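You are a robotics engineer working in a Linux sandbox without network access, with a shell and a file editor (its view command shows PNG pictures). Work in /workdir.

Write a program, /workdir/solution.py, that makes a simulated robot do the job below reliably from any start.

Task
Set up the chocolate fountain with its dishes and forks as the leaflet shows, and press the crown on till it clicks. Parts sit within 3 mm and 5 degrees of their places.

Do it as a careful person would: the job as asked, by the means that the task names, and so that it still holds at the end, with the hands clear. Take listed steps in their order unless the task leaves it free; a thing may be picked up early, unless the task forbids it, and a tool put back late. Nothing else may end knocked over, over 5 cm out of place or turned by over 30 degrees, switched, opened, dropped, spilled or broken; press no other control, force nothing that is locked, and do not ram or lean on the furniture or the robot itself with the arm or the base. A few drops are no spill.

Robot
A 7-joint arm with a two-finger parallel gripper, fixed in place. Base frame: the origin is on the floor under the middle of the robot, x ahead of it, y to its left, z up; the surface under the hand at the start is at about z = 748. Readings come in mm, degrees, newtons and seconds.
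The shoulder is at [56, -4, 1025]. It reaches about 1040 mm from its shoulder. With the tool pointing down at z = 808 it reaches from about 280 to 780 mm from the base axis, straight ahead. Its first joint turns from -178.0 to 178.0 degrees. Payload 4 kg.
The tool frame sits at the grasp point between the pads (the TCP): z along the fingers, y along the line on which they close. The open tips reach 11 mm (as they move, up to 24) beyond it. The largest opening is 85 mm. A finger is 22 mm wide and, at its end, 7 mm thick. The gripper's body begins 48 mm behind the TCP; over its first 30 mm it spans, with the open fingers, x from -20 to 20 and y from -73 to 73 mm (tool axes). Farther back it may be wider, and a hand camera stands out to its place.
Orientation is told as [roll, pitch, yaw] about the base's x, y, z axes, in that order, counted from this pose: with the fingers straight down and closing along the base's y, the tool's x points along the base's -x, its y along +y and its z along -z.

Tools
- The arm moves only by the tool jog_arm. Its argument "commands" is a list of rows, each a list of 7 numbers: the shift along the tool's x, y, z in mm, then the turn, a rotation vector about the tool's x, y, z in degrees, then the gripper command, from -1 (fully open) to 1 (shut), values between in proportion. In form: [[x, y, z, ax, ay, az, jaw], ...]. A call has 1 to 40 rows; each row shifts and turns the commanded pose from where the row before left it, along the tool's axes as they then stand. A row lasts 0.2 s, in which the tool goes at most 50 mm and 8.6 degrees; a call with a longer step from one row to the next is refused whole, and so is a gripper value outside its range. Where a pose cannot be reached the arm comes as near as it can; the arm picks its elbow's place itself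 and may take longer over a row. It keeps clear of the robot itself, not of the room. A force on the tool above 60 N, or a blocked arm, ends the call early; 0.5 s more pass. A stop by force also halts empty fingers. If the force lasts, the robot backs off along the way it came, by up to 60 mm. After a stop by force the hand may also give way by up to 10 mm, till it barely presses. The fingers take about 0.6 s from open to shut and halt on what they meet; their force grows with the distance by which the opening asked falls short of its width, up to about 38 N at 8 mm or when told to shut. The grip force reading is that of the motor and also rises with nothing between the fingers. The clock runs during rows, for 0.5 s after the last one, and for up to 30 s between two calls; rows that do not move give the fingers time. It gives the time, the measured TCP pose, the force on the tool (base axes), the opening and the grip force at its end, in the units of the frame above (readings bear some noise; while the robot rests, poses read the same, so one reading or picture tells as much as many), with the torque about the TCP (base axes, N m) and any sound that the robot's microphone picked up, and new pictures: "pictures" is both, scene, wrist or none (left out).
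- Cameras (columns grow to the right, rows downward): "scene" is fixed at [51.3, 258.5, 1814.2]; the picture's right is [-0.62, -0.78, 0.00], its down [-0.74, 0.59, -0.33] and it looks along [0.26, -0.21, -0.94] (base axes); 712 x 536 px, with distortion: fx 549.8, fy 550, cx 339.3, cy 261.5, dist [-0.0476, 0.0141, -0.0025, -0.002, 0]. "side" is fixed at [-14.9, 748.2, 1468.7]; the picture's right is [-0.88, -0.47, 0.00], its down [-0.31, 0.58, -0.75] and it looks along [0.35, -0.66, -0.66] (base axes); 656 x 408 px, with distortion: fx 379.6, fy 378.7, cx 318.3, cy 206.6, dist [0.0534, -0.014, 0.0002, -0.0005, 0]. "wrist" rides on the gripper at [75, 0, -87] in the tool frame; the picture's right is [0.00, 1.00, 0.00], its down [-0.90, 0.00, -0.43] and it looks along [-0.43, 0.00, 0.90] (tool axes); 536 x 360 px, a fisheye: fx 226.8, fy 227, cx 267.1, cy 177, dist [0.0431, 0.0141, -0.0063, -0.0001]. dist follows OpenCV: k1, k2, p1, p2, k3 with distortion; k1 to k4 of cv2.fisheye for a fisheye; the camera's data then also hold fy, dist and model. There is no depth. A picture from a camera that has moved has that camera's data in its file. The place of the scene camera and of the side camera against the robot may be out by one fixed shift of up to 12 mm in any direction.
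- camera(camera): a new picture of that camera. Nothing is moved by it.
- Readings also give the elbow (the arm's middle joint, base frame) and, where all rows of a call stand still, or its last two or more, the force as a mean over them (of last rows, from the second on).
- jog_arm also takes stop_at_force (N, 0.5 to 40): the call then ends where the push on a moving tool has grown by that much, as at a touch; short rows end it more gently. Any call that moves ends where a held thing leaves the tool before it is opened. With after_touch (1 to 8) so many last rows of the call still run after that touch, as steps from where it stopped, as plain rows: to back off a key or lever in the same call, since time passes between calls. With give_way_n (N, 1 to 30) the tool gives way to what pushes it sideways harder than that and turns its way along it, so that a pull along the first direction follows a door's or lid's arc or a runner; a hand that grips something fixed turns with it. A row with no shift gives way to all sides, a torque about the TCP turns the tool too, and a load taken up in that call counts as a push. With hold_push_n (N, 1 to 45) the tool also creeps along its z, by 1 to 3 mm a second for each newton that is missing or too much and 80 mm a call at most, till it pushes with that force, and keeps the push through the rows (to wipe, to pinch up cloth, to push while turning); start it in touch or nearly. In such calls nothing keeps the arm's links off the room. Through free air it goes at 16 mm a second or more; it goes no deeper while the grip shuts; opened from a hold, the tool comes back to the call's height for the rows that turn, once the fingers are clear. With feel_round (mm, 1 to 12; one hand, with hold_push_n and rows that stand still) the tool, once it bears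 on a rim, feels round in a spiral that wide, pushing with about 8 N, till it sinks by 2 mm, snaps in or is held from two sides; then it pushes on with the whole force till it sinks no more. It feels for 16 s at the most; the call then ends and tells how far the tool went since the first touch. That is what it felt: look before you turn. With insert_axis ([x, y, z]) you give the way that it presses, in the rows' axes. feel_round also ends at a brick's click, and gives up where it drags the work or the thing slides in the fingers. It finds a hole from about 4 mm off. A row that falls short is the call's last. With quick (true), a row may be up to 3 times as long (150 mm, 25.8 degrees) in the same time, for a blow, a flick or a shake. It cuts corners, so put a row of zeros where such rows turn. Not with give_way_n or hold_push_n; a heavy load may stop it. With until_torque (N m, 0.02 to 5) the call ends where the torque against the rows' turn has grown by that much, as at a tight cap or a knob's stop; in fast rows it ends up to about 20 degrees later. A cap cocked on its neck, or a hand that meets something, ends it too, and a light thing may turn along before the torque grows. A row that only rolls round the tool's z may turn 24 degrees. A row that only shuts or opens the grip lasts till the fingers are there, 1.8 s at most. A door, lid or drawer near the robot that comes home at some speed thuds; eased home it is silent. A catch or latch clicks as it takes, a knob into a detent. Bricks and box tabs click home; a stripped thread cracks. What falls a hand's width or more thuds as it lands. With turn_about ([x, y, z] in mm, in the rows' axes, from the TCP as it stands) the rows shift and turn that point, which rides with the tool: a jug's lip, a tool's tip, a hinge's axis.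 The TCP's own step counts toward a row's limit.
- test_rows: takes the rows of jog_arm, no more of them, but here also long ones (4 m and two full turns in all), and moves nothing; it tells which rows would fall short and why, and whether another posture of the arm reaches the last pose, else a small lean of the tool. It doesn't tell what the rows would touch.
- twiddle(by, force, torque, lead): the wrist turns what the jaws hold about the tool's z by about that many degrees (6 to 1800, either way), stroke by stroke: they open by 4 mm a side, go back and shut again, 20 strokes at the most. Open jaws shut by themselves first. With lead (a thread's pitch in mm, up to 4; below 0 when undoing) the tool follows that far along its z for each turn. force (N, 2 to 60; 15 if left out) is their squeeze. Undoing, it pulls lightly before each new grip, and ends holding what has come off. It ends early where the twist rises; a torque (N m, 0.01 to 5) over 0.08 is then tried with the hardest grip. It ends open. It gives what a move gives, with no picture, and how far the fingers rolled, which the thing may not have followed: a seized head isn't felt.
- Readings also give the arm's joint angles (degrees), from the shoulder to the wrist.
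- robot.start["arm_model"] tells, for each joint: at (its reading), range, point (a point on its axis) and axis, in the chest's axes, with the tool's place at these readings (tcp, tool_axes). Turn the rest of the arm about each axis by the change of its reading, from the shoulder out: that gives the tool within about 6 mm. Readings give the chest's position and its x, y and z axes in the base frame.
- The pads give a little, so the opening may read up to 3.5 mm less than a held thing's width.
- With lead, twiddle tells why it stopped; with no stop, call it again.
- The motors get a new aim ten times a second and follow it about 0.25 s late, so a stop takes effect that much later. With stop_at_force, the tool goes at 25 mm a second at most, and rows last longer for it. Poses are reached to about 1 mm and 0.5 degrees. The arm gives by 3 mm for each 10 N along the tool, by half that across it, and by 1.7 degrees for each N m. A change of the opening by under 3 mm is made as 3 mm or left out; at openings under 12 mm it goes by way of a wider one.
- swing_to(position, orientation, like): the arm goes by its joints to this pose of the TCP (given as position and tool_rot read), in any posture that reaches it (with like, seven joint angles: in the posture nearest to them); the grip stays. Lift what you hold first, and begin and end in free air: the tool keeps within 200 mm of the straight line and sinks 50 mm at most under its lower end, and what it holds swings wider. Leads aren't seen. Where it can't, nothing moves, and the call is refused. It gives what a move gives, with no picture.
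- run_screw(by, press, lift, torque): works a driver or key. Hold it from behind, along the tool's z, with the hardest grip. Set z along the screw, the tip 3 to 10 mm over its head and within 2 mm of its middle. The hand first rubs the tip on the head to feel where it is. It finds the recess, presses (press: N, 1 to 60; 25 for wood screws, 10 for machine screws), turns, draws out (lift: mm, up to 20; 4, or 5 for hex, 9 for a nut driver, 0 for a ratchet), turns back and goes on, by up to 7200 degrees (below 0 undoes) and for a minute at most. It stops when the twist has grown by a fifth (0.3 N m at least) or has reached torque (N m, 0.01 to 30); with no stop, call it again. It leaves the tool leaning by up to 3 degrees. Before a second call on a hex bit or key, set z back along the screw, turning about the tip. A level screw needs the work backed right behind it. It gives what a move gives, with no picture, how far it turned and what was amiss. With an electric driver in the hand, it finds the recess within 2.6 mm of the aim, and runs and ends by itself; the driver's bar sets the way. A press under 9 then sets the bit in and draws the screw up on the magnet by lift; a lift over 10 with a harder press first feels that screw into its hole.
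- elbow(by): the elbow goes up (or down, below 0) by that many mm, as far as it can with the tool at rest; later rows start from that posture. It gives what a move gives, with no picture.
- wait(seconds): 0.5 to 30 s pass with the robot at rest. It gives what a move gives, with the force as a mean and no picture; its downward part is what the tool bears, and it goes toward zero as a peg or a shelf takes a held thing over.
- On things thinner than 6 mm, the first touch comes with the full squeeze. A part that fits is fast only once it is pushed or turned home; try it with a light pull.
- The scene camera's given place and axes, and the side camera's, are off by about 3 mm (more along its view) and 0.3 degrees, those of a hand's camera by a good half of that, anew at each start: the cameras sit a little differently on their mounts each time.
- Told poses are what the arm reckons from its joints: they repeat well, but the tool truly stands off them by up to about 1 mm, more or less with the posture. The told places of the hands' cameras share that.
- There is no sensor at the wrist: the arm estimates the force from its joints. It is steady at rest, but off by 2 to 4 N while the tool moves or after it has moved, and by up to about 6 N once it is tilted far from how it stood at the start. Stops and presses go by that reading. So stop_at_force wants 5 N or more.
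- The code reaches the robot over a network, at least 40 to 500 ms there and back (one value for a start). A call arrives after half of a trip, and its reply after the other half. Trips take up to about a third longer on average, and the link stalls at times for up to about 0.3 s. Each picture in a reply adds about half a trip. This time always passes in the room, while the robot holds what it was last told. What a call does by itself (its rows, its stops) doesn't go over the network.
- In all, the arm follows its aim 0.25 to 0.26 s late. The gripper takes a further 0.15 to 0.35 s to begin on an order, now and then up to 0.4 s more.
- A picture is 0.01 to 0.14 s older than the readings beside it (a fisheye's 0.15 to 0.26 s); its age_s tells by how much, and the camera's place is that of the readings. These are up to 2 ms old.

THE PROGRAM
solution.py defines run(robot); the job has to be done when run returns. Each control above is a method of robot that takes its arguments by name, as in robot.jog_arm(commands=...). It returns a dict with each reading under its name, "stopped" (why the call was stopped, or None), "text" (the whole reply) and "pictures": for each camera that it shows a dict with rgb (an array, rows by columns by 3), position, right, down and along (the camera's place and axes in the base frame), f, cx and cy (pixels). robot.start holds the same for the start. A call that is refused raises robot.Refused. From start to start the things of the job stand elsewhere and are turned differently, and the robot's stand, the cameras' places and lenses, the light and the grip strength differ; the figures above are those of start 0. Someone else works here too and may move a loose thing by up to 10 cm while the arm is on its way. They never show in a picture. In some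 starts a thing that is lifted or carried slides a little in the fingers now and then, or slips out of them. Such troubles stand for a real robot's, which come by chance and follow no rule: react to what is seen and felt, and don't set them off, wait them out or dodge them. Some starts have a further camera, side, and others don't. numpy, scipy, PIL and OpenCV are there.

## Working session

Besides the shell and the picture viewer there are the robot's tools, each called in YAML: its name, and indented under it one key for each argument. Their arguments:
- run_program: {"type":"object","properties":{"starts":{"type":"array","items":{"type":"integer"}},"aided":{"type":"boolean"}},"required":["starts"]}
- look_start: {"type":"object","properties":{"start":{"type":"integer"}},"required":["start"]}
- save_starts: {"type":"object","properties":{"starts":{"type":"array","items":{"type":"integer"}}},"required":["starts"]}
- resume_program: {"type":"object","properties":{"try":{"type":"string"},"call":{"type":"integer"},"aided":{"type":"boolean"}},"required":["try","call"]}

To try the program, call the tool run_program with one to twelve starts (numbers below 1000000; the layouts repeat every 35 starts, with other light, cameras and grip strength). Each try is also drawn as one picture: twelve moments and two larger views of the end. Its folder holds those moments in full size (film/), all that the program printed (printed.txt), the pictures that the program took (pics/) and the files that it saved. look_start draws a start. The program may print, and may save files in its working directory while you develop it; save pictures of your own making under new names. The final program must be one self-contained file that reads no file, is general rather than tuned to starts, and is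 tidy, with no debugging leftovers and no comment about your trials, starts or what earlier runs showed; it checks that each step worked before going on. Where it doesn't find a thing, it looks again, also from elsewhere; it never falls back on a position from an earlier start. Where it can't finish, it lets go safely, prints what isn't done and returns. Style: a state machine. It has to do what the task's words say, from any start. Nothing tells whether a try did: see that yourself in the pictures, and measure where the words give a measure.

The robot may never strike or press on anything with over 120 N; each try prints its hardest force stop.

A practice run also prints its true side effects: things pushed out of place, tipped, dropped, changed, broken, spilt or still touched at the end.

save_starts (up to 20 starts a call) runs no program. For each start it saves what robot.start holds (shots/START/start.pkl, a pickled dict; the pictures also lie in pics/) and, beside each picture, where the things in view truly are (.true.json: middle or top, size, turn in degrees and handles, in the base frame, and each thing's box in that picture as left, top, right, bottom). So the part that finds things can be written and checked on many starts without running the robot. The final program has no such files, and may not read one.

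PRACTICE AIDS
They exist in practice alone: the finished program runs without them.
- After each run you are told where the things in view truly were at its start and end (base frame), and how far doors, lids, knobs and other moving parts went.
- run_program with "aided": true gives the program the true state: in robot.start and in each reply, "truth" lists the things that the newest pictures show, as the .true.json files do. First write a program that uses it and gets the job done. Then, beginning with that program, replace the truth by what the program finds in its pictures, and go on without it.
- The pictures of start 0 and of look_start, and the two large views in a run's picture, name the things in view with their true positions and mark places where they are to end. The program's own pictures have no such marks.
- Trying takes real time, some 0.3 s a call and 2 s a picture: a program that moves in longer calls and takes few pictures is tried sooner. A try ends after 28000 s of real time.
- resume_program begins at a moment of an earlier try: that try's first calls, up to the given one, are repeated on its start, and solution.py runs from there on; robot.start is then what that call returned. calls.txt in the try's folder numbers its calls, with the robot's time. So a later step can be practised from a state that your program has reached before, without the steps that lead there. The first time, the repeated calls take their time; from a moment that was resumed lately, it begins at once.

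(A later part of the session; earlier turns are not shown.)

run_program:
  starts: [1000,1001,1002,1003,1004,1005,1006,1007,1008,1009,1010,222]
  aided: true

```text
start 1000: the program ran to its end; ended at 877 s after 530 calls; force stops 0; side effects: none; picture: runs/021_start1000/film.png
truly, at the start (base frame, mm): chocolate fountain base middle [412.0, 38.0, 786.0], turned -90.0 degrees; fountain basin middle [470.0, 409.0, 775.0], turned -87.0 degrees; spiral auger middle [512.0, -262.0, 825.0], turned -90.0 degrees; fountain tower middle [296.0, -155.0, 828.0], turned -139.0 degrees; large fountain tier middle [330.0, 270.0, 776.0], turned -87.0 degrees; middle fountain tier middle [311.0, 418.0, 775.0], turned -87.0 degrees; small fountain tier middle [497.0, 262.0, 773.0], turned -87.0 degrees; strawberry dish middle [317.0, -295.0, 780.0], turned -90.0 degrees; marshmallow dish middle [247.0, -248.0, 774.0], turned -11.0 degrees; banana dish middle [317.0, -361.0, 780.0], turned -90.0 degrees; fudge dish middle [317.0, -229.0, 780.0], turned -90.0 degrees; blue dipping fork middle [417.0, -361.0, 814.0], turned -90.0 degrees; green dipping fork middle [417.0, -229.0, 814.0], turned -90.0 degrees; orange dipping fork middle [417.0, -163.0, 814.0], turned -90.0 degrees; purple dipping fork middle [417.0, -295.0, 814.0], turned -90.0 degrees; fountain crown middle [250.0, -334.0, 766.0], turned 165.0 degrees
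truly, at the end (base frame, mm): chocolate fountain base middle [412.0, 38.0, 786.0], turned -90.0 degrees; fountain basin middle [451.0, 38.0, 819.0], turned -147.0 degrees; spiral auger middle [451.0, 38.0, 873.0], turned -53.0 degrees; fountain tower middle [451.0, 38.0, 876.0], turned -78.0 degrees; large fountain tier middle [451.0, 38.0, 854.0], turned -64.0 degrees; middle fountain tier middle [452.0, 38.0, 886.0], turned -137.0 degrees; small fountain tier middle [451.0, 38.0, 917.0], turned -108.0 degrees; strawberry dish middle [326.0, 135.0, 776.0], turned 23.0 degrees; marshmallow dish middle [327.0, 70.0, 776.0], turned -48.0 degrees; banana dish middle [326.0, 6.0, 776.0], turned 30.0 degrees; fudge dish middle [326.0, -58.0, 776.0], turned -75.0 degrees; blue dipping fork middle [400.0, 146.0, 816.0], turned -22.0 degrees; green dipping fork middle [474.0, 146.0, 816.0], turned -37.0 degrees; orange dipping fork middle [474.0, -70.0, 816.0], turned -76.0 degrees; purple dipping fork middle [400.0, -70.0, 816.0], turned -68.0 degrees; fountain crown middle [451.0, 38.0, 948.0], turned -150.0 degrees
The fountain is set up.

start 1001: the program ran to its end; ended at 815 s after 506 calls; force stops 0; side effects: none; picture: runs/021_start1001/film.png
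truly, at the start (base frame, mm): chocolate fountain base middle [300.0, 354.0, 786.0], turned -45.0 degrees; fountain basin middle [95.0, 658.0, 775.0], turned -45.0 degrees; spiral auger middle [583.0, 212.0, 825.0], turned -45.0 degrees; fountain tower middle [519.0, 276.0, 828.0], turned -45.0 degrees; large fountain tier middle [82.0, 461.0, 776.0], turned -45.0 degrees; middle fountain tier middle [-30.0, 559.0, 775.0], turned -45.0 degrees; small fountain tier middle [212.0, 566.0, 773.0], turned -45.0 degrees; strawberry dish middle [468.0, 51.0, 780.0], turned -45.0 degrees; marshmallow dish middle [336.0, 138.0, 780.0], turned -83.0 degrees; banana dish middle [515.0, 4.0, 780.0], turned -45.0 degrees; fudge dish middle [421.0, 98.0, 780.0], turned -45.0 degrees; blue dipping fork middle [585.0, 75.0, 814.0], turned -45.0 degrees; green dipping fork middle [492.0, 168.0, 814.0], turned -45.0 degrees; orange dipping fork middle [445.0, 215.0, 814.0], turned -45.0 degrees; purple dipping fork middle [539.0, 122.0, 814.0], turned -45.0 degrees; fountain crown middle [646.0, 148.0, 772.0], turned -45.0 degrees
truly, at the end (base frame, mm): chocolate fountain base middle [300.0, 354.0, 786.0], turned -45.0 degrees; fountain basin middle [328.0, 381.0, 819.0], turned -87.0 degrees; spiral auger middle [328.0, 381.0, 873.0], turned -10.0 degrees; fountain tower middle [327.0, 381.0, 876.0], turned -20.0 degrees; large fountain tier middle [327.0, 380.0, 854.0], turned -75.0 degrees; middle fountain tier middle [328.0, 381.0, 886.0], turned -90.0 degrees; small fountain tier middle [327.0, 381.0, 917.0], turned -67.0 degrees; strawberry dish middle [170.0, 361.0, 776.0], turned 52.0 degrees; marshmallow dish middle [217.0, 316.0, 776.0], turned -121.0 degrees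; banana dish middle [262.0, 271.0, 776.0], turned 68.0 degrees; fudge dish middle [307.0, 224.0, 776.0], turned 10.0 degrees; blue dipping fork middle [215.0, 421.0, 816.0], turned 14.0 degrees; green dipping fork middle [267.0, 474.0, 816.0], turned 0.0 degrees; orange dipping fork middle [420.0, 321.0, 816.0], turned -30.0 degrees; purple dipping fork middle [368.0, 269.0, 816.0], turned -21.0 degrees; fountain crown middle [327.0, 381.0, 948.0], turned -16.0 degrees
The fountain is set up.

start 1002: the program ran to its end; ended at 885 s after 508 calls; force stops 0; side effects: none; picture: runs/021_start1002/film.png
truly, at the start (base frame, mm): chocolate fountain base middle [229.0, 424.0, 786.0], turned -45.0 degrees; fountain basin middle [13.0, 726.0, 775.0], turned -46.0 degrees; spiral auger middle [512.0, 283.0, 825.0], turned -45.0 degrees; fountain tower middle [448.0, 347.0, 828.0], turned -45.0 degrees; large fountain tier middle [-3.0, 530.0, 776.0], turned -46.0 degrees; middle fountain tier middle [-113.0, 629.0, 775.0], turned -46.0 degrees; small fountain tier middle [129.0, 633.0, 773.0], turned -46.0 degrees; strawberry dish middle [416.0, 72.0, 780.0], turned -107.0 degrees; marshmallow dish middle [304.0, 215.0, 780.0], turned -45.0 degrees; banana dish middle [322.0, 94.0, 768.0], turned 125.0 degrees; fudge dish middle [351.0, 168.0, 780.0], turned -45.0 degrees; blue dipping fork middle [515.0, 146.0, 814.0], turned -45.0 degrees; green dipping fork middle [421.0, 239.0, 814.0], turned -45.0 degrees; orange dipping fork middle [375.0, 286.0, 814.0], turned -45.0 degrees; purple dipping fork middle [468.0, 193.0, 814.0], turned -45.0 degrees; fountain crown middle [575.0, 219.0, 772.0], turned -45.0 degrees
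truly, at the end (base frame, mm): chocolate fountain base middle [229.0, 424.0, 786.0], turned -45.0 degrees; fountain basin middle [257.0, 453.0, 819.0], turned -69.0 degrees; spiral auger middle [257.0, 452.0, 873.0], turned -7.0 degrees; fountain tower middle [257.0, 453.0, 876.0], turned -30.0 degrees; large fountain tier middle [257.0, 453.0, 854.0], turned -76.0 degrees; middle fountain tier middle [257.0, 453.0, 886.0], turned -83.0 degrees; small fountain tier middle [257.0, 453.0, 917.0], turned -60.0 degrees; strawberry dish middle [100.0, 432.0, 776.0], turned -25.0 degrees; marshmallow dish middle [146.0, 386.0, 776.0], turned -7.0 degrees; banana dish middle [191.0, 341.0, 776.0], turned -153.0 degrees; fudge dish middle [236.0, 296.0, 776.0], turned 23.0 degrees; blue dipping fork middle [144.0, 492.0, 816.0], turned 23.0 degrees; green dipping fork middle [196.0, 544.0, 816.0], turned -1.0 degrees; orange dipping fork middle [349.0, 392.0, 816.0], turned -38.0 degrees; purple dipping fork middle [297.0, 340.0, 816.0], turned -15.0 degrees; fountain crown middle [257.0, 453.0, 948.0], turned 0.0 degrees
The fountain is set up.

start 1003: the program ran to its end; ended at 870 s after 523 calls; force stops 0; side effects: none; picture: runs/021_start1003/film.png
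truly, at the start (base frame, mm): chocolate fountain base middle [264.0, 460.0, 786.0], turned -45.0 degrees; fountain basin middle [35.0, 772.0, 775.0], turned -42.0 degrees; spiral auger middle [547.0, 318.0, 825.0], turned -45.0 degrees; fountain tower middle [484.0, 382.0, 828.0], turned -45.0 degrees; large fountain tier middle [32.0, 575.0, 776.0], turned -42.0 degrees; middle fountain tier middle [-85.0, 667.0, 775.0], turned -42.0 degrees; small fountain tier middle [157.0, 686.0, 773.0], turned -42.0 degrees; strawberry dish middle [433.0, 157.0, 780.0], turned -45.0 degrees; marshmallow dish middle [339.0, 250.0, 780.0], turned -45.0 degrees; banana dish middle [479.0, 36.0, 775.0], turned 88.0 degrees; fudge dish middle [386.0, 204.0, 780.0], turned -45.0 degrees; blue dipping fork middle [550.0, 181.0, 814.0], turned -45.0 degrees; green dipping fork middle [457.0, 275.0, 814.0], turned -45.0 degrees; orange dipping fork middle [410.0, 321.0, 814.0], turned -45.0 degrees; purple dipping fork middle [503.0, 228.0, 814.0], turned -45.0 degrees; fountain crown middle [611.0, 255.0, 772.0], turned -45.0 degrees
truly, at the end (base frame, mm): chocolate fountain base middle [264.0, 460.0, 786.0], turned -45.0 degrees; fountain basin middle [292.0, 488.0, 819.0], turned -72.0 degrees; spiral auger middle [293.0, 488.0, 873.0], turned -7.0 degrees; fountain tower middle [292.0, 489.0, 876.0], turned -14.0 degrees; large fountain tier middle [292.0, 488.0, 854.0], turned -75.0 degrees; middle fountain tier middle [292.0, 489.0, 886.0], turned -78.0 degrees; small fountain tier middle [292.0, 489.0, 917.0], turned -57.0 degrees; strawberry dish middle [136.0, 467.0, 776.0], turned 38.0 degrees; marshmallow dish middle [181.0, 422.0, 776.0], turned -97.0 degrees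; banana dish middle [226.0, 377.0, 776.0], turned -131.0 degrees; fudge dish middle [271.0, 332.0, 776.0], turned 23.0 degrees; blue dipping fork middle [179.0, 528.0, 816.0], turned -4.0 degrees; green dipping fork middle [232.0, 580.0, 816.0], turned -7.0 degrees; orange dipping fork middle [384.0, 427.0, 816.0], turned -37.0 degrees; purple dipping fork middle [332.0, 375.0, 816.0], turned -23.0 degrees; fountain crown middle [292.0, 489.0, 948.0], turned 0.0 degrees
The fountain is set up.

start 1004: the program ran to its end; ended at 843 s after 494 calls; force stops 0; side effects: none; picture: runs/021_start1004/film.png
truly, at the start (base frame, mm): chocolate fountain base middle [335.0, 460.0, 786.0], turned -45.0 degrees; fountain basin middle [118.0, 763.0, 775.0], turned -43.0 degrees; spiral auger middle [618.0, 318.0, 825.0], turned -45.0 degrees; fountain tower middle [554.0, 382.0, 828.0], turned -45.0 degrees; large fountain tier middle [114.0, 566.0, 776.0], turned -43.0 degrees; middle fountain tier middle [-31.0, 617.0, 775.0], turned 16.0 degrees; small fountain tier middle [239.0, 676.0, 773.0], turned -43.0 degrees; strawberry dish middle [419.0, 185.0, 780.0], turned 20.0 degrees; marshmallow dish middle [382.0, 256.0, 780.0], turned -122.0 degrees; banana dish middle [541.0, 82.0, 780.0], turned 143.0 degrees; fudge dish middle [459.0, 100.0, 774.0], turned 128.0 degrees; blue dipping fork middle [621.0, 181.0, 814.0], turned -45.0 degrees; green dipping fork middle [527.0, 275.0, 814.0], turned -45.0 degrees; orange dipping fork middle [481.0, 321.0, 814.0], turned -45.0 degrees; purple dipping fork middle [574.0, 228.0, 814.0], turned -45.0 degrees; fountain crown middle [682.0, 255.0, 772.0], turned -45.0 degrees
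truly, at the end (base frame, mm): chocolate fountain base middle [335.0, 460.0, 786.0], turned -45.0 degrees; fountain basin middle [364.0, 487.0, 819.0], turned -73.0 degrees; spiral auger middle [363.0, 487.0, 873.0], turned -14.0 degrees; fountain tower middle [364.0, 486.0, 876.0], turned -6.0 degrees; large fountain tier middle [365.0, 486.0, 854.0], turned -72.0 degrees; middle fountain tier middle [364.0, 486.0, 886.0], turned -20.0 degrees; small fountain tier middle [364.0, 486.0, 917.0], turned -56.0 degrees; strawberry dish middle [206.0, 467.0, 776.0], turned 95.0 degrees; marshmallow dish middle [251.0, 421.0, 776.0], turned -168.0 degrees; banana dish middle [298.0, 377.0, 776.0], turned -120.0 degrees; fudge dish middle [343.0, 331.0, 776.0], turned 149.0 degrees; blue dipping fork middle [250.0, 528.0, 816.0], turned 8.0 degrees; green dipping fork middle [302.0, 580.0, 816.0], turned -8.0 degrees; orange dipping fork middle [455.0, 427.0, 816.0], turned -39.0 degrees; purple dipping fork middle [403.0, 375.0, 816.0], turned -24.0 degrees; fountain crown middle [364.0, 486.0, 948.0], turned -8.0 degrees
The fountain is set up.

start 1005: the program ran to its end; ended at 831 s after 511 calls; force stops 0; side effects: none; picture: runs/021_start1005/film.png
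truly, at the start (base frame, mm): chocolate fountain base middle [300.0, 495.0, 786.0], turned -45.0 degrees; fountain basin middle [85.0, 802.0, 775.0], turned -46.0 degrees; spiral auger middle [583.0, 354.0, 825.0], turned -45.0 degrees; fountain tower middle [519.0, 417.0, 828.0], turned -45.0 degrees; large fountain tier middle [70.0, 606.0, 776.0], turned -46.0 degrees; middle fountain tier middle [-83.0, 685.0, 775.0], turned -152.0 degrees; small fountain tier middle [201.0, 709.0, 773.0], turned -46.0 degrees; strawberry dish middle [468.0, 193.0, 780.0], turned -45.0 degrees; marshmallow dish middle [343.0, 284.0, 780.0], turned -59.0 degrees; banana dish middle [432.0, 127.0, 774.0], turned 15.0 degrees; fudge dish middle [514.0, 97.0, 780.0], turned 1.0 degrees; blue dipping fork middle [585.0, 217.0, 814.0], turned -45.0 degrees; green dipping fork middle [492.0, 310.0, 814.0], turned -45.0 degrees; orange dipping fork middle [445.0, 357.0, 814.0], turned -45.0 degrees; purple dipping fork middle [539.0, 263.0, 814.0], turned -45.0 degrees; fountain crown middle [646.0, 290.0, 772.0], turned -45.0 degrees
truly, at the end (base frame, mm): chocolate fountain base middle [300.0, 495.0, 786.0], turned -45.0 degrees; fountain basin middle [328.0, 523.0, 819.0], turned -76.0 degrees; spiral auger middle [327.0, 523.0, 873.0], turned -22.0 degrees; fountain tower middle [328.0, 523.0, 876.0], turned -43.0 degrees; large fountain tier middle [328.0, 522.0, 854.0], turned -74.0 degrees; middle fountain tier middle [328.0, 523.0, 886.0], turned 167.0 degrees; small fountain tier middle [328.0, 523.0, 917.0], turned -61.0 degrees; strawberry dish middle [170.0, 503.0, 776.0], turned 33.0 degrees; marshmallow dish middle [216.0, 457.0, 776.0], turned -111.0 degrees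; banana dish middle [262.0, 412.0, 776.0], turned 85.0 degrees; fudge dish middle [306.0, 367.0, 776.0], turned 38.0 degrees; blue dipping fork middle [215.0, 563.0, 816.0], turned 7.0 degrees; green dipping fork middle [267.0, 615.0, 816.0], turned -7.0 degrees; orange dipping fork middle [420.0, 463.0, 816.0], turned -52.0 degrees; purple dipping fork middle [368.0, 410.0, 816.0], turned -26.0 degrees; fountain crown middle [328.0, 523.0, 948.0], turned -7.0 degrees
The fountain is set up.

start 1006: the program ran to its end; ended at 914 s after 535 calls; force stops 0; side effects: none; picture: runs/021_start1006/film.png
truly, at the start (base frame, mm): chocolate fountain base middle [371.0, 354.0, 786.0], turned -45.0 degrees; fountain basin middle [165.0, 658.0, 775.0], turned -45.0 degrees; spiral auger middle [653.0, 212.0, 825.0], turned -45.0 degrees; fountain tower middle [590.0, 276.0, 828.0], turned -45.0 degrees; large fountain tier middle [153.0, 461.0, 776.0], turned -45.0 degrees; middle fountain tier middle [-35.0, 560.0, 770.0], turned 4.0 degrees; small fountain tier middle [283.0, 566.0, 773.0], turned -45.0 degrees; strawberry dish middle [539.0, 51.0, 780.0], turned -45.0 degrees; marshmallow dish middle [445.0, 144.0, 780.0], turned -45.0 degrees; banana dish middle [585.0, 4.0, 780.0], turned -45.0 degrees; fudge dish middle [492.0, 98.0, 780.0], turned -45.0 degrees; blue dipping fork middle [656.0, 75.0, 814.0], turned -45.0 degrees; green dipping fork middle [563.0, 168.0, 814.0], turned -45.0 degrees; orange dipping fork middle [516.0, 215.0, 814.0], turned -45.0 degrees; purple dipping fork middle [610.0, 122.0, 814.0], turned -45.0 degrees; fountain crown middle [717.0, 148.0, 772.0], turned -45.0 degrees
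truly, at the end (base frame, mm): chocolate fountain base middle [371.0, 354.0, 786.0], turned -45.0 degrees; fountain basin middle [399.0, 381.0, 819.0], turned -82.0 degrees; spiral auger middle [399.0, 381.0, 873.0], turned -23.0 degrees; fountain tower middle [399.0, 381.0, 876.0], turned -37.0 degrees; large fountain tier middle [399.0, 380.0, 854.0], turned -75.0 degrees; middle fountain tier middle [399.0, 381.0, 886.0], turned -57.0 degrees; small fountain tier middle [399.0, 381.0, 917.0], turned -63.0 degrees; strawberry dish middle [242.0, 361.0, 776.0], turned 45.0 degrees; marshmallow dish middle [288.0, 315.0, 776.0], turned -97.0 degrees; banana dish middle [333.0, 270.0, 776.0], turned 68.0 degrees; fudge dish middle [379.0, 224.0, 776.0], turned 7.0 degrees; blue dipping fork middle [286.0, 421.0, 816.0], turned 6.0 degrees; green dipping fork middle [338.0, 474.0, 816.0], turned 0.0 degrees; orange dipping fork middle [491.0, 321.0, 816.0], turned -31.0 degrees; purple dipping fork middle [438.0, 269.0, 816.0], turned -22.0 degrees; fountain crown middle [399.0, 381.0, 948.0], turned -23.0 degrees
The fountain is set up.

start 1007: the program ran to its end; ended at 895 s after 527 calls; force stops 0; side effects: none; picture: runs/021_start1007/film.png
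truly, at the start (base frame, mm): chocolate fountain base middle [335.0, 530.0, 786.0], turned -45.0 degrees; fountain basin middle [127.0, 821.0, 775.0], turned -43.0 degrees; spiral auger middle [618.0, 389.0, 825.0], turned -45.0 degrees; fountain tower middle [554.0, 453.0, 828.0], turned -45.0 degrees; large fountain tier middle [122.0, 624.0, 776.0], turned -43.0 degrees; middle fountain tier middle [-73.0, 732.0, 770.0], turned -102.0 degrees; small fountain tier middle [248.0, 733.0, 773.0], turned -43.0 degrees; strawberry dish middle [503.0, 228.0, 780.0], turned -45.0 degrees; marshmallow dish middle [373.0, 313.0, 780.0], turned 128.0 degrees; banana dish middle [550.0, 181.0, 780.0], turned -45.0 degrees; fudge dish middle [561.0, 95.0, 768.0], turned -25.0 degrees; blue dipping fork middle [621.0, 252.0, 814.0], turned -45.0 degrees; green dipping fork middle [527.0, 345.0, 814.0], turned -45.0 degrees; orange dipping fork middle [481.0, 392.0, 814.0], turned -45.0 degrees; purple dipping fork middle [574.0, 299.0, 814.0], turned -45.0 degrees; fountain crown middle [682.0, 326.0, 772.0], turned -45.0 degrees
truly, at the end (base frame, mm): chocolate fountain base middle [335.0, 530.0, 786.0], turned -45.0 degrees; fountain basin middle [364.0, 559.0, 819.0], turned -65.0 degrees; spiral auger middle [364.0, 559.0, 873.0], turned -25.0 degrees; fountain tower middle [365.0, 559.0, 876.0], turned -45.0 degrees; large fountain tier middle [365.0, 559.0, 854.0], turned -65.0 degrees; middle fountain tier middle [365.0, 560.0, 886.0], turned -146.0 degrees; small fountain tier middle [365.0, 560.0, 917.0], turned -58.0 degrees; strawberry dish middle [207.0, 538.0, 776.0], turned 30.0 degrees; marshmallow dish middle [252.0, 492.0, 776.0], turned 75.0 degrees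; banana dish middle [297.0, 448.0, 776.0], turned 68.0 degrees; fudge dish middle [342.0, 402.0, 776.0], turned -3.0 degrees; blue dipping fork middle [250.0, 598.0, 816.0], turned 8.0 degrees; green dipping fork middle [302.0, 651.0, 816.0], turned -15.0 degrees; orange dipping fork middle [455.0, 498.0, 816.0], turned -37.0 degrees; purple dipping fork middle [403.0, 446.0, 816.0], turned -23.0 degrees; fountain crown middle [365.0, 559.0, 948.0], turned -6.0 degrees
The middle tier has left the fingers.
The fountain is set up.

start 1008: the program ran to its end; ended at 896 s after 523 calls; force stops 0; side effects: none; picture: runs/021_start1008/film.png
truly, at the start (base frame, mm): chocolate fountain base middle [335.0, 389.0, 786.0], turned -45.0 degrees; fountain basin middle [122.0, 683.0, 775.0], turned -42.0 degrees; spiral auger middle [618.0, 248.0, 825.0], turned -45.0 degrees; fountain tower middle [554.0, 311.0, 828.0], turned -45.0 degrees; large fountain tier middle [120.0, 486.0, 776.0], turned -42.0 degrees; middle fountain tier middle [3.0, 578.0, 775.0], turned -42.0 degrees; small fountain tier middle [244.0, 598.0, 773.0], turned -42.0 degrees; strawberry dish middle [448.0, 40.0, 774.0], turned 130.0 degrees; marshmallow dish middle [385.0, 164.0, 780.0], turned -59.0 degrees; banana dish middle [550.0, 40.0, 780.0], turned -45.0 degrees; fudge dish middle [457.0, 133.0, 780.0], turned -45.0 degrees; blue dipping fork middle [621.0, 111.0, 814.0], turned -45.0 degrees; green dipping fork middle [527.0, 204.0, 814.0], turned -45.0 degrees; orange dipping fork middle [481.0, 251.0, 814.0], turned -45.0 degrees; purple dipping fork middle [574.0, 157.0, 814.0], turned -45.0 degrees; fountain crown middle [682.0, 184.0, 772.0],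 turned -45.0 degrees
truly, at the end (base frame, mm): chocolate fountain base middle [335.0, 389.0, 786.0], turned -45.0 degrees; fountain basin middle [363.0, 417.0, 819.0], turned -72.0 degrees; spiral auger middle [363.0, 417.0, 873.0], turned -15.0 degrees; fountain tower middle [363.0, 418.0, 876.0], turned -56.0 degrees; large fountain tier middle [363.0, 419.0, 854.0], turned -84.0 degrees; middle fountain tier middle [363.0, 417.0, 886.0], turned -89.0 degrees; small fountain tier middle [363.0, 418.0, 917.0], turned -63.0 degrees; strawberry dish middle [206.0, 397.0, 776.0], turned -151.0 degrees; marshmallow dish middle [252.0, 352.0, 776.0], turned -96.0 degrees; banana dish middle [296.0, 306.0, 776.0], turned 53.0 degrees; fudge dish middle [341.0, 261.0, 776.0], turned -14.0 degrees; blue dipping fork middle [250.0, 457.0, 816.0], turned 8.0 degrees; green dipping fork middle [303.0, 509.0, 816.0], turned -1.0 degrees; orange dipping fork middle [455.0, 357.0, 816.0], turned -31.0 degrees; purple dipping fork middle [403.0, 304.0, 816.0], turned -14.0 degrees; fountain crown middle [363.0, 418.0, 948.0], turned -9.0 degrees
The tower has left the fingers.
The fountain is set up.

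start 1009: the program ran to its end; ended at 913 s after 504 calls; force stops 0; side effects: none; picture: runs/021_start1009/film.png
truly, at the start (base frame, mm): chocolate fountain base middle [264.0, 530.0, 786.0], turned -45.0 degrees; fountain basin middle [59.0, 834.0, 775.0], turned -45.0 degrees; spiral auger middle [547.0, 389.0, 825.0], turned -45.0 degrees; fountain tower middle [484.0, 453.0, 828.0], turned -45.0 degrees; large fountain tier middle [47.0, 638.0, 776.0], turned -45.0 degrees; middle fountain tier middle [-104.0, 704.0, 775.0], turned -8.0 degrees; small fountain tier middle [177.0, 742.0, 773.0], turned -45.0 degrees; strawberry dish middle [396.0, 167.0, 775.0], turned 51.0 degrees; marshmallow dish middle [310.0, 258.0, 775.0], turned -152.0 degrees; banana dish middle [479.0, 181.0, 780.0], turned -45.0 degrees; fudge dish middle [470.0, 95.0, 768.0], turned -122.0 degrees; blue dipping fork middle [550.0, 252.0, 814.0], turned -45.0 degrees; green dipping fork middle [457.0, 345.0, 814.0], turned -45.0 degrees; orange dipping fork middle [410.0, 392.0, 814.0], turned -45.0 degrees; purple dipping fork middle [503.0, 298.0, 814.0], turned -45.0 degrees; fountain crown middle [611.0, 325.0, 772.0], turned -45.0 degrees
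truly, at the end (base frame, mm): chocolate fountain base middle [264.0, 530.0, 786.0], turned -45.0 degrees; fountain basin middle [293.0, 560.0, 819.0], turned -68.0 degrees; spiral auger middle [293.0, 559.0, 873.0], turned -15.0 degrees; fountain tower middle [293.0, 559.0, 876.0], turned -28.0 degrees; large fountain tier middle [292.0, 559.0, 854.0], turned -66.0 degrees; middle fountain tier middle [293.0, 559.0, 886.0], turned -41.0 degrees; small fountain tier middle [292.0, 559.0, 917.0], turned -60.0 degrees; strawberry dish middle [135.0, 538.0, 776.0], turned 108.0 degrees; marshmallow dish middle [180.0, 492.0, 776.0], turned -43.0 degrees; banana dish middle [226.0, 447.0, 776.0], turned 37.0 degrees; fudge dish middle [271.0, 402.0, 776.0], turned -85.0 degrees; blue dipping fork middle [180.0, 598.0, 816.0], turned -3.0 degrees; green dipping fork middle [232.0, 651.0, 816.0], turned -7.0 degrees; orange dipping fork middle [385.0, 498.0, 816.0], turned -30.0 degrees; purple dipping fork middle [332.0, 445.0, 816.0], turned -23.0 degrees; fountain crown middle [293.0, 559.0, 948.0], turned 0.0 degrees
The fountain is set up.

start 1010: the program ran to its end; ended at 979 s after 519 calls; force stops 0; side effects: none; picture: runs/021_start1010/film.png
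truly, at the start (base frame, mm): chocolate fountain base middle [229.0, 424.0, 786.0], turned -45.0 degrees; fountain basin middle [21.0, 717.0, 775.0], turned -45.0 degrees; spiral auger middle [512.0, 283.0, 825.0], turned -45.0 degrees; fountain tower middle [448.0, 347.0, 828.0], turned -45.0 degrees; large fountain tier middle [8.0, 521.0, 776.0], turned -45.0 degrees; middle fountain tier middle [-103.0, 618.0, 775.0], turned -45.0 degrees; small fountain tier middle [138.0, 625.0, 773.0], turned -45.0 degrees; strawberry dish middle [387.0, 82.0, 780.0], turned 36.0 degrees; marshmallow dish middle [304.0, 215.0, 780.0], turned -45.0 degrees; banana dish middle [415.0, 5.0, 774.0], turned -124.0 degrees; fudge dish middle [351.0, 168.0, 780.0], turned -45.0 degrees; blue dipping fork middle [515.0, 146.0, 814.0], turned -45.0 degrees; green dipping fork middle [421.0, 239.0, 814.0], turned -45.0 degrees; orange dipping fork middle [375.0, 286.0, 814.0], turned -45.0 degrees; purple dipping fork middle [468.0, 193.0, 814.0], turned -45.0 degrees; fountain crown middle [575.0, 219.0, 772.0], turned -45.0 degrees
truly, at the end (base frame, mm): chocolate fountain base middle [229.0, 424.0, 786.0], turned -45.0 degrees; fountain basin middle [258.0, 453.0, 819.0], turned -68.0 degrees; spiral auger middle [257.0, 453.0, 873.0], turned -7.0 degrees; fountain tower middle [257.0, 453.0, 876.0], turned -44.0 degrees; large fountain tier middle [257.0, 452.0, 854.0], turned -76.0 degrees; middle fountain tier middle [257.0, 452.0, 886.0], turned -81.0 degrees; small fountain tier middle [258.0, 453.0, 917.0], turned -60.0 degrees; strawberry dish middle [101.0, 432.0, 776.0], turned 114.0 degrees; marshmallow dish middle [146.0, 386.0, 776.0], turned 30.0 degrees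; banana dish middle [191.0, 342.0, 776.0], turned -44.0 degrees; fudge dish middle [237.0, 296.0, 776.0], turned 24.0 degrees; blue dipping fork middle [144.0, 492.0, 816.0], turned 22.0 degrees; green dipping fork middle [196.0, 545.0, 816.0], turned -2.0 degrees; orange dipping fork middle [349.0, 392.0, 816.0], turned -37.0 degrees; purple dipping fork middle [297.0, 340.0, 816.0], turned -17.0 degrees; fountain crown middle [257.0, 453.0, 948.0], turned 0.0 degrees
The fountain is set up.

start 222: the program ran to its end; ended at 985 s after 524 calls; force stops 0; side effects: none; picture: runs/021_start222/film.png
truly, at the start (base frame, mm): chocolate fountain base middle [300.0, 495.0, 786.0], turned -45.0 degrees; fountain basin middle [98.0, 787.0, 775.0], turned -49.0 degrees; spiral auger middle [583.0, 354.0, 825.0], turned -45.0 degrees; fountain tower middle [272.0, 291.0, 816.0], turned 55.0 degrees; large fountain tier middle [73.0, 592.0, 776.0], turned -49.0 degrees; middle fountain tier middle [-32.0, 696.0, 775.0], turned -49.0 degrees; small fountain tier middle [209.0, 688.0, 773.0], turned -49.0 degrees; strawberry dish middle [468.0, 193.0, 780.0], turned -45.0 degrees; marshmallow dish middle [375.0, 286.0, 780.0], turned -45.0 degrees; banana dish middle [493.0, 73.0, 775.0], turned 28.0 degrees; fudge dish middle [421.0, 239.0, 780.0], turned -45.0 degrees; blue dipping fork middle [585.0, 217.0, 814.0], turned -45.0 degrees; green dipping fork middle [492.0, 310.0, 814.0], turned -45.0 degrees; orange dipping fork middle [445.0, 357.0, 814.0], turned -45.0 degrees; purple dipping fork middle [539.0, 263.0, 814.0], turned -45.0 degrees; fountain crown middle [363.0, 195.0, 760.0], turned -125.0 degrees
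truly, at the end (base frame, mm): chocolate fountain base middle [300.0, 495.0, 786.0], turned -45.0 degrees; fountain basin middle [328.0, 524.0, 819.0], turned -80.0 degrees; spiral auger middle [328.0, 524.0, 873.0], turned -22.0 degrees; fountain tower middle [327.0, 524.0, 876.0], turned 92.0 degrees; large fountain tier middle [327.0, 524.0, 854.0], turned -78.0 degrees; middle fountain tier middle [328.0, 525.0, 886.0], turned -86.0 degrees; small fountain tier middle [327.0, 525.0, 917.0], turned -64.0 degrees; strawberry dish middle [171.0, 503.0, 776.0], turned 38.0 degrees; marshmallow dish middle [216.0, 457.0, 776.0], turned 8.0 degrees; banana dish middle [261.0, 412.0, 776.0], turned 95.0 degrees; fudge dish middle [307.0, 366.0, 776.0], turned 15.0 degrees; blue dipping fork middle [215.0, 563.0, 816.0], turned 8.0 degrees; green dipping fork middle [267.0, 615.0, 816.0], turned -14.0 degrees; orange dipping fork middle [420.0, 463.0, 816.0], turned -37.0 degrees; purple dipping fork middle [368.0, 410.0, 816.0], turned -24.0 degrees; fountain crown middle [327.0, 524.0, 948.0], turned -97.0 degrees
The fountain is set up.
```

```bash
cd /workdir && for r in 1007 1008; do echo == $r; grep -B12 -A22 "has left the fingers" runs/021_start$r/trace.txt | cut -c1-170; done
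```

```text
== 1007
  view 43 call 150
  view 44 call 152
  measure 0.63 [68. 57.] [-185.   429.2    9. ] tilt 8.8 ERR [ 0.7 -0.2  1.6] truetilt 9
FIND_PART middle tier -> TAKE t=290 call 152 cpu 71 J3 -3.7
  plan Plan(lean=20, spin=np.float64(-75.0), opening=55, rest=None) [105.6  15.6  -7.6]
  view 45 call 156
  measure 0.64 [67. 57. 67.] [-185.  429.    9.] tilt 8.7 ERR [ 0.8 -0.3  1.6] truetilt 9
  jog 158 {'stop_at_force': 8} [-190.7  430.4   51.1] tilt 162.7 F [1.1, 0.8, 2.2] w 55.2  
  grip 38.9 45.9
  view 46 call 160
TAKE middle tier -> CARRY t=308 call 161 cpu 78 J3 0.0
  jog 162 {} [-194.2  431.9  153.1] tilt 162.5 F [2.7, -0.1, 0.9] w 0.0 stopped in row 4: the held thing left the tool; the commande 
## The middle tier has left the fingers.
CARRY middle tier -> FIND_PART t=311 call 163 cpu 79 J3 -1.0
  view 47 call 166
  view 48 call 168
  measure 0.08 [ 5. 11.] [-186.2  433.8  111.4] tilt 8.7 ERR [  5.6   4.9 104.1] truetilt 8
  view 49 call 170
  view 50 call 172
  view 51 call 174
  search middle tier 0.65 [-194.   432.6    7.9] tilt 7.8 ERR [ 1.1 -0.1  0.6] truetilt 8
FIND_PART middle tier -> FIND_PART t=324 call 174 cpu 80 J3 -3.4
  view 52 call 176
  view 53 call 178
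  measure 0.63 [67. 58.] [-193.4  432.6    8.8] tilt 8.4 ERR [1.4 0.2 1.5] truetilt 8
FIND_PART middle tier -> TAKE t=330 call 178 cpu 80 J3 -6.2
  plan Plan(lean=20, spin=np.float64(-75.0), opening=55, rest=None) [105.1  16.3  -7.6]
  view 54 call 182
  measure 0.63 [68. 54. 67.] [-193.6  432.5    8.8] tilt 8.6 ERR [ 1.2 -0.   1.4] truetilt 8
  jog 185 {'stop_at_force': 8} [-199.4  433.1   50.7] tilt 162.1 F [1.3, -0.6, 2.1] w 55.2  
  grip 39.3 45.3
  view 55 call 187
TAKE middle tier -> CARRY t=350 call 188 cpu 88 J3 -0.1
  view 56 call 192
  held 0.52 foot change [0.6 0.1 0.2] swing 0.9 ERR [ 1.  -0.7  1.6] truetilt 0
== 1008
  view 27 call 86
  view 28 call 88
  measure 0.64 [62. 66.] [  60.7 -209.4   13.6] tilt 0.0 ERR [0.2 1.4 1.6] truetilt 0
FIND_PART tower -> TAKE t=173 call 88 cpu 57 J3 2.2
  plan Plan(lean=15, spin=np.float64(30.0), opening=41.3, rest=None) [30. 15. -0.]
  view 29 call 92
  measure 0.62 [62. 65. 58.] [  60.6 -209.5   13.7] tilt 0.0 ERR [0.2 1.3 1.7] truetilt 0
  jog 94 {'stop_at_force': 8} [  57.4 -208.1  148.2] tilt 165.1 F [-0.2, 0.9, 2.1] w 41.6  
  grip 25.0 40.0
  view 30 call 96
TAKE tower -> CARRY t=192 call 97 cpu 64 J3 3.2
  jog 98 {} [  56.9 -208.5  251.2] tilt 165.1 F [-2.1, 0.8, 0.0] w 0.0 stopped in row 4: the held thing left the tool; the commande 
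## The tower has left the fingers.
CARRY tower -> FIND_PART t=195 call 99 cpu 64 J3 3.2
  view 31 call 102
  view 32 call 104
  measure 0.12 [ 7. 17.] [  64.9 -210.9  112.7] tilt 0.0 ERR [  6.2   3.3 100.7] truetilt 0
  view 33 call 106
  view 34 call 109
  view 35 call 112
  search tower 0.60 [  58.8 -208.3   12.6] tilt 0.0 ERR [0.  0.8 0.6] truetilt 0
FIND_PART tower -> FIND_PART t=213 call 112 cpu 65 J3 3.4
  view 36 call 114
  view 37 call 116
  measure 0.60 [56. 63.] [  58.7 -208.3   12.8] tilt 0.0 ERR [-0.1  0.8  0.8] truetilt 0
FIND_PART tower -> TAKE t=218 call 116 cpu 66 J3 -2.3
  plan Plan(lean=15, spin=np.float64(30.0), opening=41.3, rest=None) [30. 15. -0.]
  view 38 call 120
  measure 0.56 [57. 62. 50.] [  58.7 -208.2   12.9] tilt 0.0 ERR [-0.1  0.9  0.9] truetilt 0
  jog 122 {'stop_at_force': 8} [  55.2 -207.1  147.9] tilt 164.9 F [-0.9, 0.0, 0.0] w 41.6  
  grip 25.0 40.0
  view 39 call 124
TAKE tower -> CARRY t=238 call 125 cpu 73 J3 1.1
  view 40 call 128
  held 0.67 foot change [-0.1  0.1  0. ] swing 0.0 ERR [-0.3  0.5  0.4] truetilt 0
```

```bash
cd /workdir && ls runs/021_start1007 runs/021_start1007/film | head -30; cat dev/margins.py | head -30; python dev/margins.py runs/021* 2>&1 | cut -c1-200 | head -40
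```

```text
runs/021_start1007:
calls.txt
film
film.png
pics
printed.txt
solution.py
trace.txt
views.pkl

runs/021_start1007/film:
00_0s.png
01_27s.png
02_98s.png
03_126s.png
04_159s.png
05_203s.png
06_288s.png
07_360s.png
08_449s.png
09_555s.png
10_767s.png
11_895s.png
import sys,re,glob,collections,numpy as np
S=collections.defaultdict(list)
for d in sys.argv[1:]:
    buf=[]
    for l in open(d+'/trace.txt'):
        m=re.match(r'([A-Z_]+) (.*) -> ([A-Z_]+) ',l)
        if not m: buf.append(l); continue
        for b in buf:
            s=re.match(r'  (measure|held|search [a-z ]+?|seated [a-z ]+?|tray \w+) (\d\.\d+)',b)
            if not s: continue
            e=re.search(r'ERR \[(.*?)\]',b); e=np.array([float(x) for x in e[1].split()]) if e else None
            if e is None or np.abs(e).max()>5: continue
            k=s[1].split()[0]; n=' '.join(s[1].split()[1:]) if k in('search','seated') else '' if k=='tray' else m[2]
            if k=='measure' and m[1] not in('FIND_PART',): continue
            if k=='search' and m[1]!='SURVEY': continue
            S[k,n].append((float(s[2]),d[-3:]))
        buf=[]
for k in sorted(S):
    v=sorted(S[k]); print(f'{k[0]:8}{k[1]:17} n={len(v):4} med {v[len(v)//2][0]:.2f}  low',' '.join(f'{a:.2f}@{b}' for a,b in v[:4]))
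held    auger             n=  24 med 0.68  low 0.56@000 0.61@003 0.61@007 0.61@010
held    banana dish       n=  24 med 0.71  low 0.59@002 0.63@005 0.64@003 0.64@006
held    basin             n=  24 med 0.65  low 0.59@007 0.61@000 0.61@007 0.62@000
held    blue fork         n=  24 med 0.70  low 0.47@003 0.59@008 0.60@003 0.61@001
held    crown             n=  24 med 0.55  low 0.40@010 0.43@002 0.44@002 0.46@010
held    fudge dish        n=  24 med 0.74  low 0.67@000 0.67@001 0.69@002 0.69@002
held    green fork        n=  24 med 0.67  low 0.49@006 0.50@006 0.52@008 0.57@000
held    large tier        n=  24 med 0.59  low 0.45@010 0.46@010 0.48@002 0.50@002
held    marshmallow dish  n=  24 med 0.74  low 0.49@009 0.68@002 0.68@010 0.70@009
held    middle tier       n=  24 med 0.52  low 0.43@008 0.44@000 0.44@002 0.47@002
held    orange fork       n=  24 med 0.69  low 0.59@006 0.62@001 0.62@222 0.63@000
held    purple fork       n=  24 med 0.71  low 0.52@006 0.54@005 0.54@006 0.57@000
held    small tier        n=  24 med 0.55  low 0.39@002 0.41@010 0.42@002 0.47@010
held    strawberry dish   n=  24 med 0.77  low 0.68@000 0.69@006 0.71@002 0.71@005
held    tower             n=  24 med 0.63  low 0.56@222 0.57@222 0.58@009 0.59@000
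measure auger             n=  12 med 0.69  low 0.54@003 0.54@004 0.64@222 0.65@000
measure banana dish       n=  12 med 0.76  low 0.36@003 0.65@010 0.72@004 0.73@002
measure basin             n=  12 med 0.55  low 0.49@007 0.50@002 0.50@010 0.53@008
measure blue fork         n=  12 med 0.65  low 0.55@005 0.55@010 0.60@002 0.62@222
measure crown             n=  12 med 0.48  low 0.40@002 0.40@010 0.42@009 0.45@003
measure fudge dish        n=  12 med 0.62  low 0.53@006 0.61@004 0.61@005 0.61@007
measure green fork        n=  12 med 0.59  low 0.48@005 0.49@002 0.56@007 0.56@008
measure large tier        n=  12 med 0.61  low 0.52@002 0.52@005 0.58@000 0.58@010
measure marshmallow dish  n=  12 med 0.74  low 0.59@004 0.69@000 0.69@005 0.70@010
measure middle tier       n=  13 med 0.57  low 0.49@002 0.54@005 0.54@222 0.55@010
measure orange fork       n=  12 med 0.72  low 0.55@005 0.68@000 0.70@002 0.70@010
measure purple fork       n=  12 med 0.57  low 0.52@005 0.53@004 0.54@222 0.56@000
measure small tier        n=  12 med 0.57  low 0.46@002 0.52@007 0.52@010 0.54@006
measure strawberry dish   n=  12 med 0.73  low 0.66@009 0.70@002 0.70@008 0.71@000
measure tower             n=  13 med 0.60  low 0.51@005 0.56@002 0.56@222 0.57@007
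search  auger             n=  12 med 0.64  low 0.54@003 0.54@010 0.55@002 0.60@000
search  banana dish       n=  12 med 0.52  low 0.39@002 0.42@010 0.47@005 0.50@000
search  basin             n=  12 med 0.59  low 0.47@002 0.54@010 0.56@005 0.58@000
search  blue fork         n=  12 med 0.64  low 0.52@002 0.52@005 0.59@010 0.63@006
search  crown             n=  12 med 0.59  low 0.41@000 0.47@002 0.50@005 0.52@010
search  fudge dish        n=  12 med 0.41  low 0.36@009 0.37@222 0.38@002 0.40@005
search  green fork        n=  12 med 0.56  low 0.42@005 0.52@000 0.52@010 0.52@222
search  large tier        n=  12 med 0.61  low 0.49@002 0.53@000 0.54@010 0.55@005
search  marshmallow dish  n=  12 med 0.60  low 0.48@000 0.48@009 0.53@002 0.53@010
search  middle tier       n=  12 med 0.60  low 0.46@002 0.53@010 0.54@005 0.55@000
```

View /workdir/runs/021_start1008/film.png

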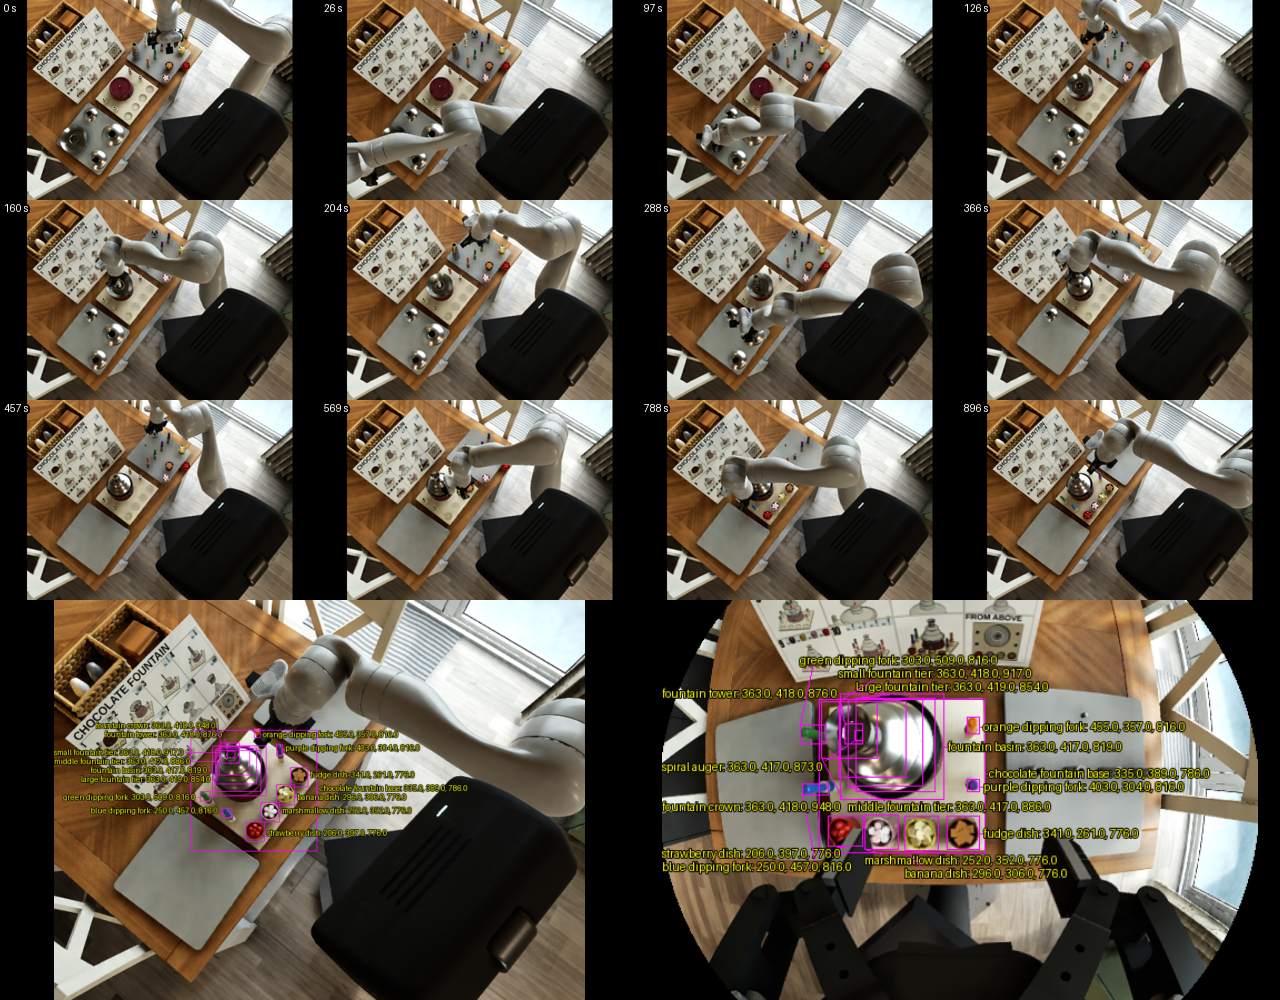

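```bash
cd /workdir && grep -A16 "NEXT_PART banana dish -> FIND_PART" runs/021_start1003/trace.txt | cut -c1-170; python dev/margins.py runs/021* 2>&1 | cut -c1-200 | sed -n 41,70p; grep -h "##\|SHORT\|-> FIND_PART" runs/021*/trace.txt | grep -v "^NEXT_PART\|has clicked\|is set up" | cut -c1-120
```

```text
NEXT_PART banana dish -> FIND_PART t=526 call 304 cpu 98 J3 -15.6
  view 75 call 307
  view 76 call 309
  measure 0.36 [36. 35.] [-187.2 -444.2    8.5] tilt 23.1 ERR [-0.  -0.1  0.2] truetilt 24
FIND_PART banana dish -> TAKE t=534 call 309 cpu 98 J3 -9.4
  plan Plan(lean=5, spin=np.float64(142.5), opening=64, rest=None) [-36.6 -16.8   7.7]
  view 77 call 313
  measure 0.48 [35. 35. 76.] [-187.1 -443.9    8.5] tilt 23.7 ERR [-0.1 -0.   0.1] truetilt 24
  jog 316 {'stop_at_force': 8} [-189.9 -457.2   43.8] tilt 161.1 F [0.2, -0.7, 0.4] w 64.5  
  grip 46.8 49.5
  view 78 call 318
TAKE banana dish -> CARRY t=548 call 319 cpu 99 J3 -5.0
  elbow 321 [31.0, 20.5, -43.1, 102.6, 12.9, 57.7, 26.9] -> [37.5, 18.5, -33.8, 102.8, 8.4, 57.1, 31.3] dt 1.3 moved [ 0.2 -0.1 -0.2]
  view 79 call 323
  held 0.64 foot change [0.1 0.7 5.4] swing 0.9 ERR [ 0.4 -0.6 -1.4] truetilt 3
  tray True 0.63 [292.3 488.7 748. ] 45.0 ERR [ 0.   0.4 -0. ]
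CARRY banana dish -> INSERT t=561 call 323 cpu 99 J3 -27.9
search  orange fork       n=  12 med 0.70  low 0.58@005 0.63@002 0.66@006 0.68@003
search  purple fork       n=  12 med 0.52  low 0.33@005 0.40@002 0.44@003 0.47@010
search  small tier        n=  12 med 0.57  low 0.42@002 0.50@010 0.51@005 0.52@000
search  strawberry dish   n=  12 med 0.54  low 0.46@009 0.47@002 0.49@010 0.50@008
search  tower             n=  12 med 0.54  low 0.41@000 0.45@222 0.48@002 0.50@005
seated  auger             n=  12 med 0.57  low 0.45@004 0.47@005 0.49@000 0.52@010
seated  banana dish       n=  24 med 0.68  low 0.42@002 0.45@010 0.54@005 0.55@003
seated  basin             n=  12 med 0.54  low 0.48@002 0.51@010 0.52@000 0.52@007
seated  blue fork         n=  24 med 0.55  low 0.35@005 0.38@006 0.39@000 0.39@222
seated  crown             n=  12 med 0.44  low 0.41@007 0.42@002 0.42@004 0.42@005
seated  fudge dish        n=  24 med 0.46  low 0.33@002 0.33@003 0.33@005 0.33@007
seated  green fork        n=  24 med 0.53  low 0.18@005 0.19@002 0.19@222 0.20@003
seated  large tier        n=  12 med 0.48  low 0.38@002 0.41@000 0.45@005 0.46@010
seated  marshmallow dish  n=  24 med 0.65  low 0.51@002 0.53@004 0.57@005 0.57@010
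seated  middle tier       n=  12 med 0.33  low 0.29@222 0.30@000 0.30@005 0.31@002
seated  orange fork       n=  24 med 0.56  low 0.41@004 0.43@002 0.45@001 0.47@000
seated  purple fork       n=  24 med 0.43  low 0.23@004 0.26@000 0.29@002 0.29@004
seated  small tier        n=  12 med 0.40  low 0.33@002 0.36@005 0.36@222 0.37@007
seated  strawberry dish   n=  24 med 0.63  low 0.33@002 0.37@010 0.39@003 0.49@005
seated  tower             n=  12 med 0.47  low 0.39@005 0.42@002 0.45@222 0.46@000
tray                      n= 601 med 0.63  low 0.40@008 0.41@006 0.41@008 0.42@002
  SHORT [ -2.2  -0.7 258. ] tilt 180.0 goal [ -1.5  -0.6 273.3] tilt 180.0 [-1.2, 14.3, -8.3, 97.8, 2.2, 68.0, -1.8] che
  SHORT [ -3.3  -0.9 262.8] tilt 179.5 goal [ -2.6  -0.8 273.2] tilt 180.0 [45.4, 23.9, -13.7, 83.4, 5.5, 73.8, -4.7] ch
  SHORT [ -3.1  -0.3 246.6] tilt 179.0 goal [ -1.9  -0.1 273.2] tilt 180.0 [64.6, 28.0, -2.6, 79.2, 1.2, 73.8, -1.0] che
  SHORT [  0.   -0.6 250.2] tilt 179.0 goal [  0.4  -0.2 273. ] tilt 180.0 [56.0, 35.6, -15.9, 66.8, 9.0, 79.7, -6.5] ch
  SHORT [ -1.4  -1.5 249.6] tilt 179.1 goal [ -0.5  -1.1 272.4] tilt 180.0 [55.9, 39.3, -3.8, 58.9, 2.3, 82.8, -1.1] che
  SHORT [ 19.7 364.8  93.7] tilt 150.0 goal [ 18.3 364.1  88.8] tilt 150.0 [86.3, 58.6, -2.8, 56.8, 1.5, 34.6, 1.6] ches
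  SHORT [ -1.9  -0.6 250.6] tilt 179.4 goal [ -1.2  -0.7 273.4] tilt 180.0 [60.0, 41.5, -6.6, 54.7, 4.6, 84.6, -2.8] che
  SHORT [ -1.5  -0.2 252.9] tilt 179.3 goal [ -0.7  -0.5 273.1] tilt 180.0 [45.5, 29.8, -4.4, 75.0, 2.1, 76.0, -1.5] che
## neighbour moved
## The middle tier has left the fingers.
CARRY middle tier -> FIND_PART t=311 call 163 cpu 79 J3 -1.0
FIND_PART middle tier -> FIND_PART t=324 call 174 cpu 80 J3 -3.4
  SHORT [  1.4  -2.  246.7] tilt 178.7 goal [  1.2  -1.5 272.3] tilt 180.0 [60.5, 51.7, -2.1, 35.0, 1.6, 94.6, -0.5] che
## The tower has left the fingers.
CARRY tower -> FIND_PART t=195 call 99 cpu 64 J3 3.2
FIND_PART tower -> FIND_PART t=213 call 112 cpu 65 J3 3.4
  SHORT [ -0.6   0.5 262.7] tilt 179.3 goal [ -0.3   0.8 273.4] tilt 180.0 [51.6, 30.5, -4.1, 71.9, 2.0, 78.3, -1.4] che
  SHORT [ -1.1  -1.3 247.6] tilt 179.1 goal [ -0.3  -0.5 272.6] tilt 180.0 [62.2, 45.2, -12.8, 48.9, 8.8, 87.6, -4.4] ch
  SHORT [ -0.7  -0.6 253.1] tilt 179.1 goal [ -0.   -0.6 273.3] tilt 180.0 [63.4, 27.7, -4.4, 78.4, 1.8, 74.7, -1.1] che
FIND_PART large tier -> FIND_PART t=265 call 126 cpu 66 J3 0.0
  SHORT [ -0.4   0.1 258.4] tilt 179.4 goal [ -0.2   0.2 273. ] tilt 180.0 [61.9, 41.3, -1.9, 53.4, 1.0, 86.0, 0.0] ches
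```

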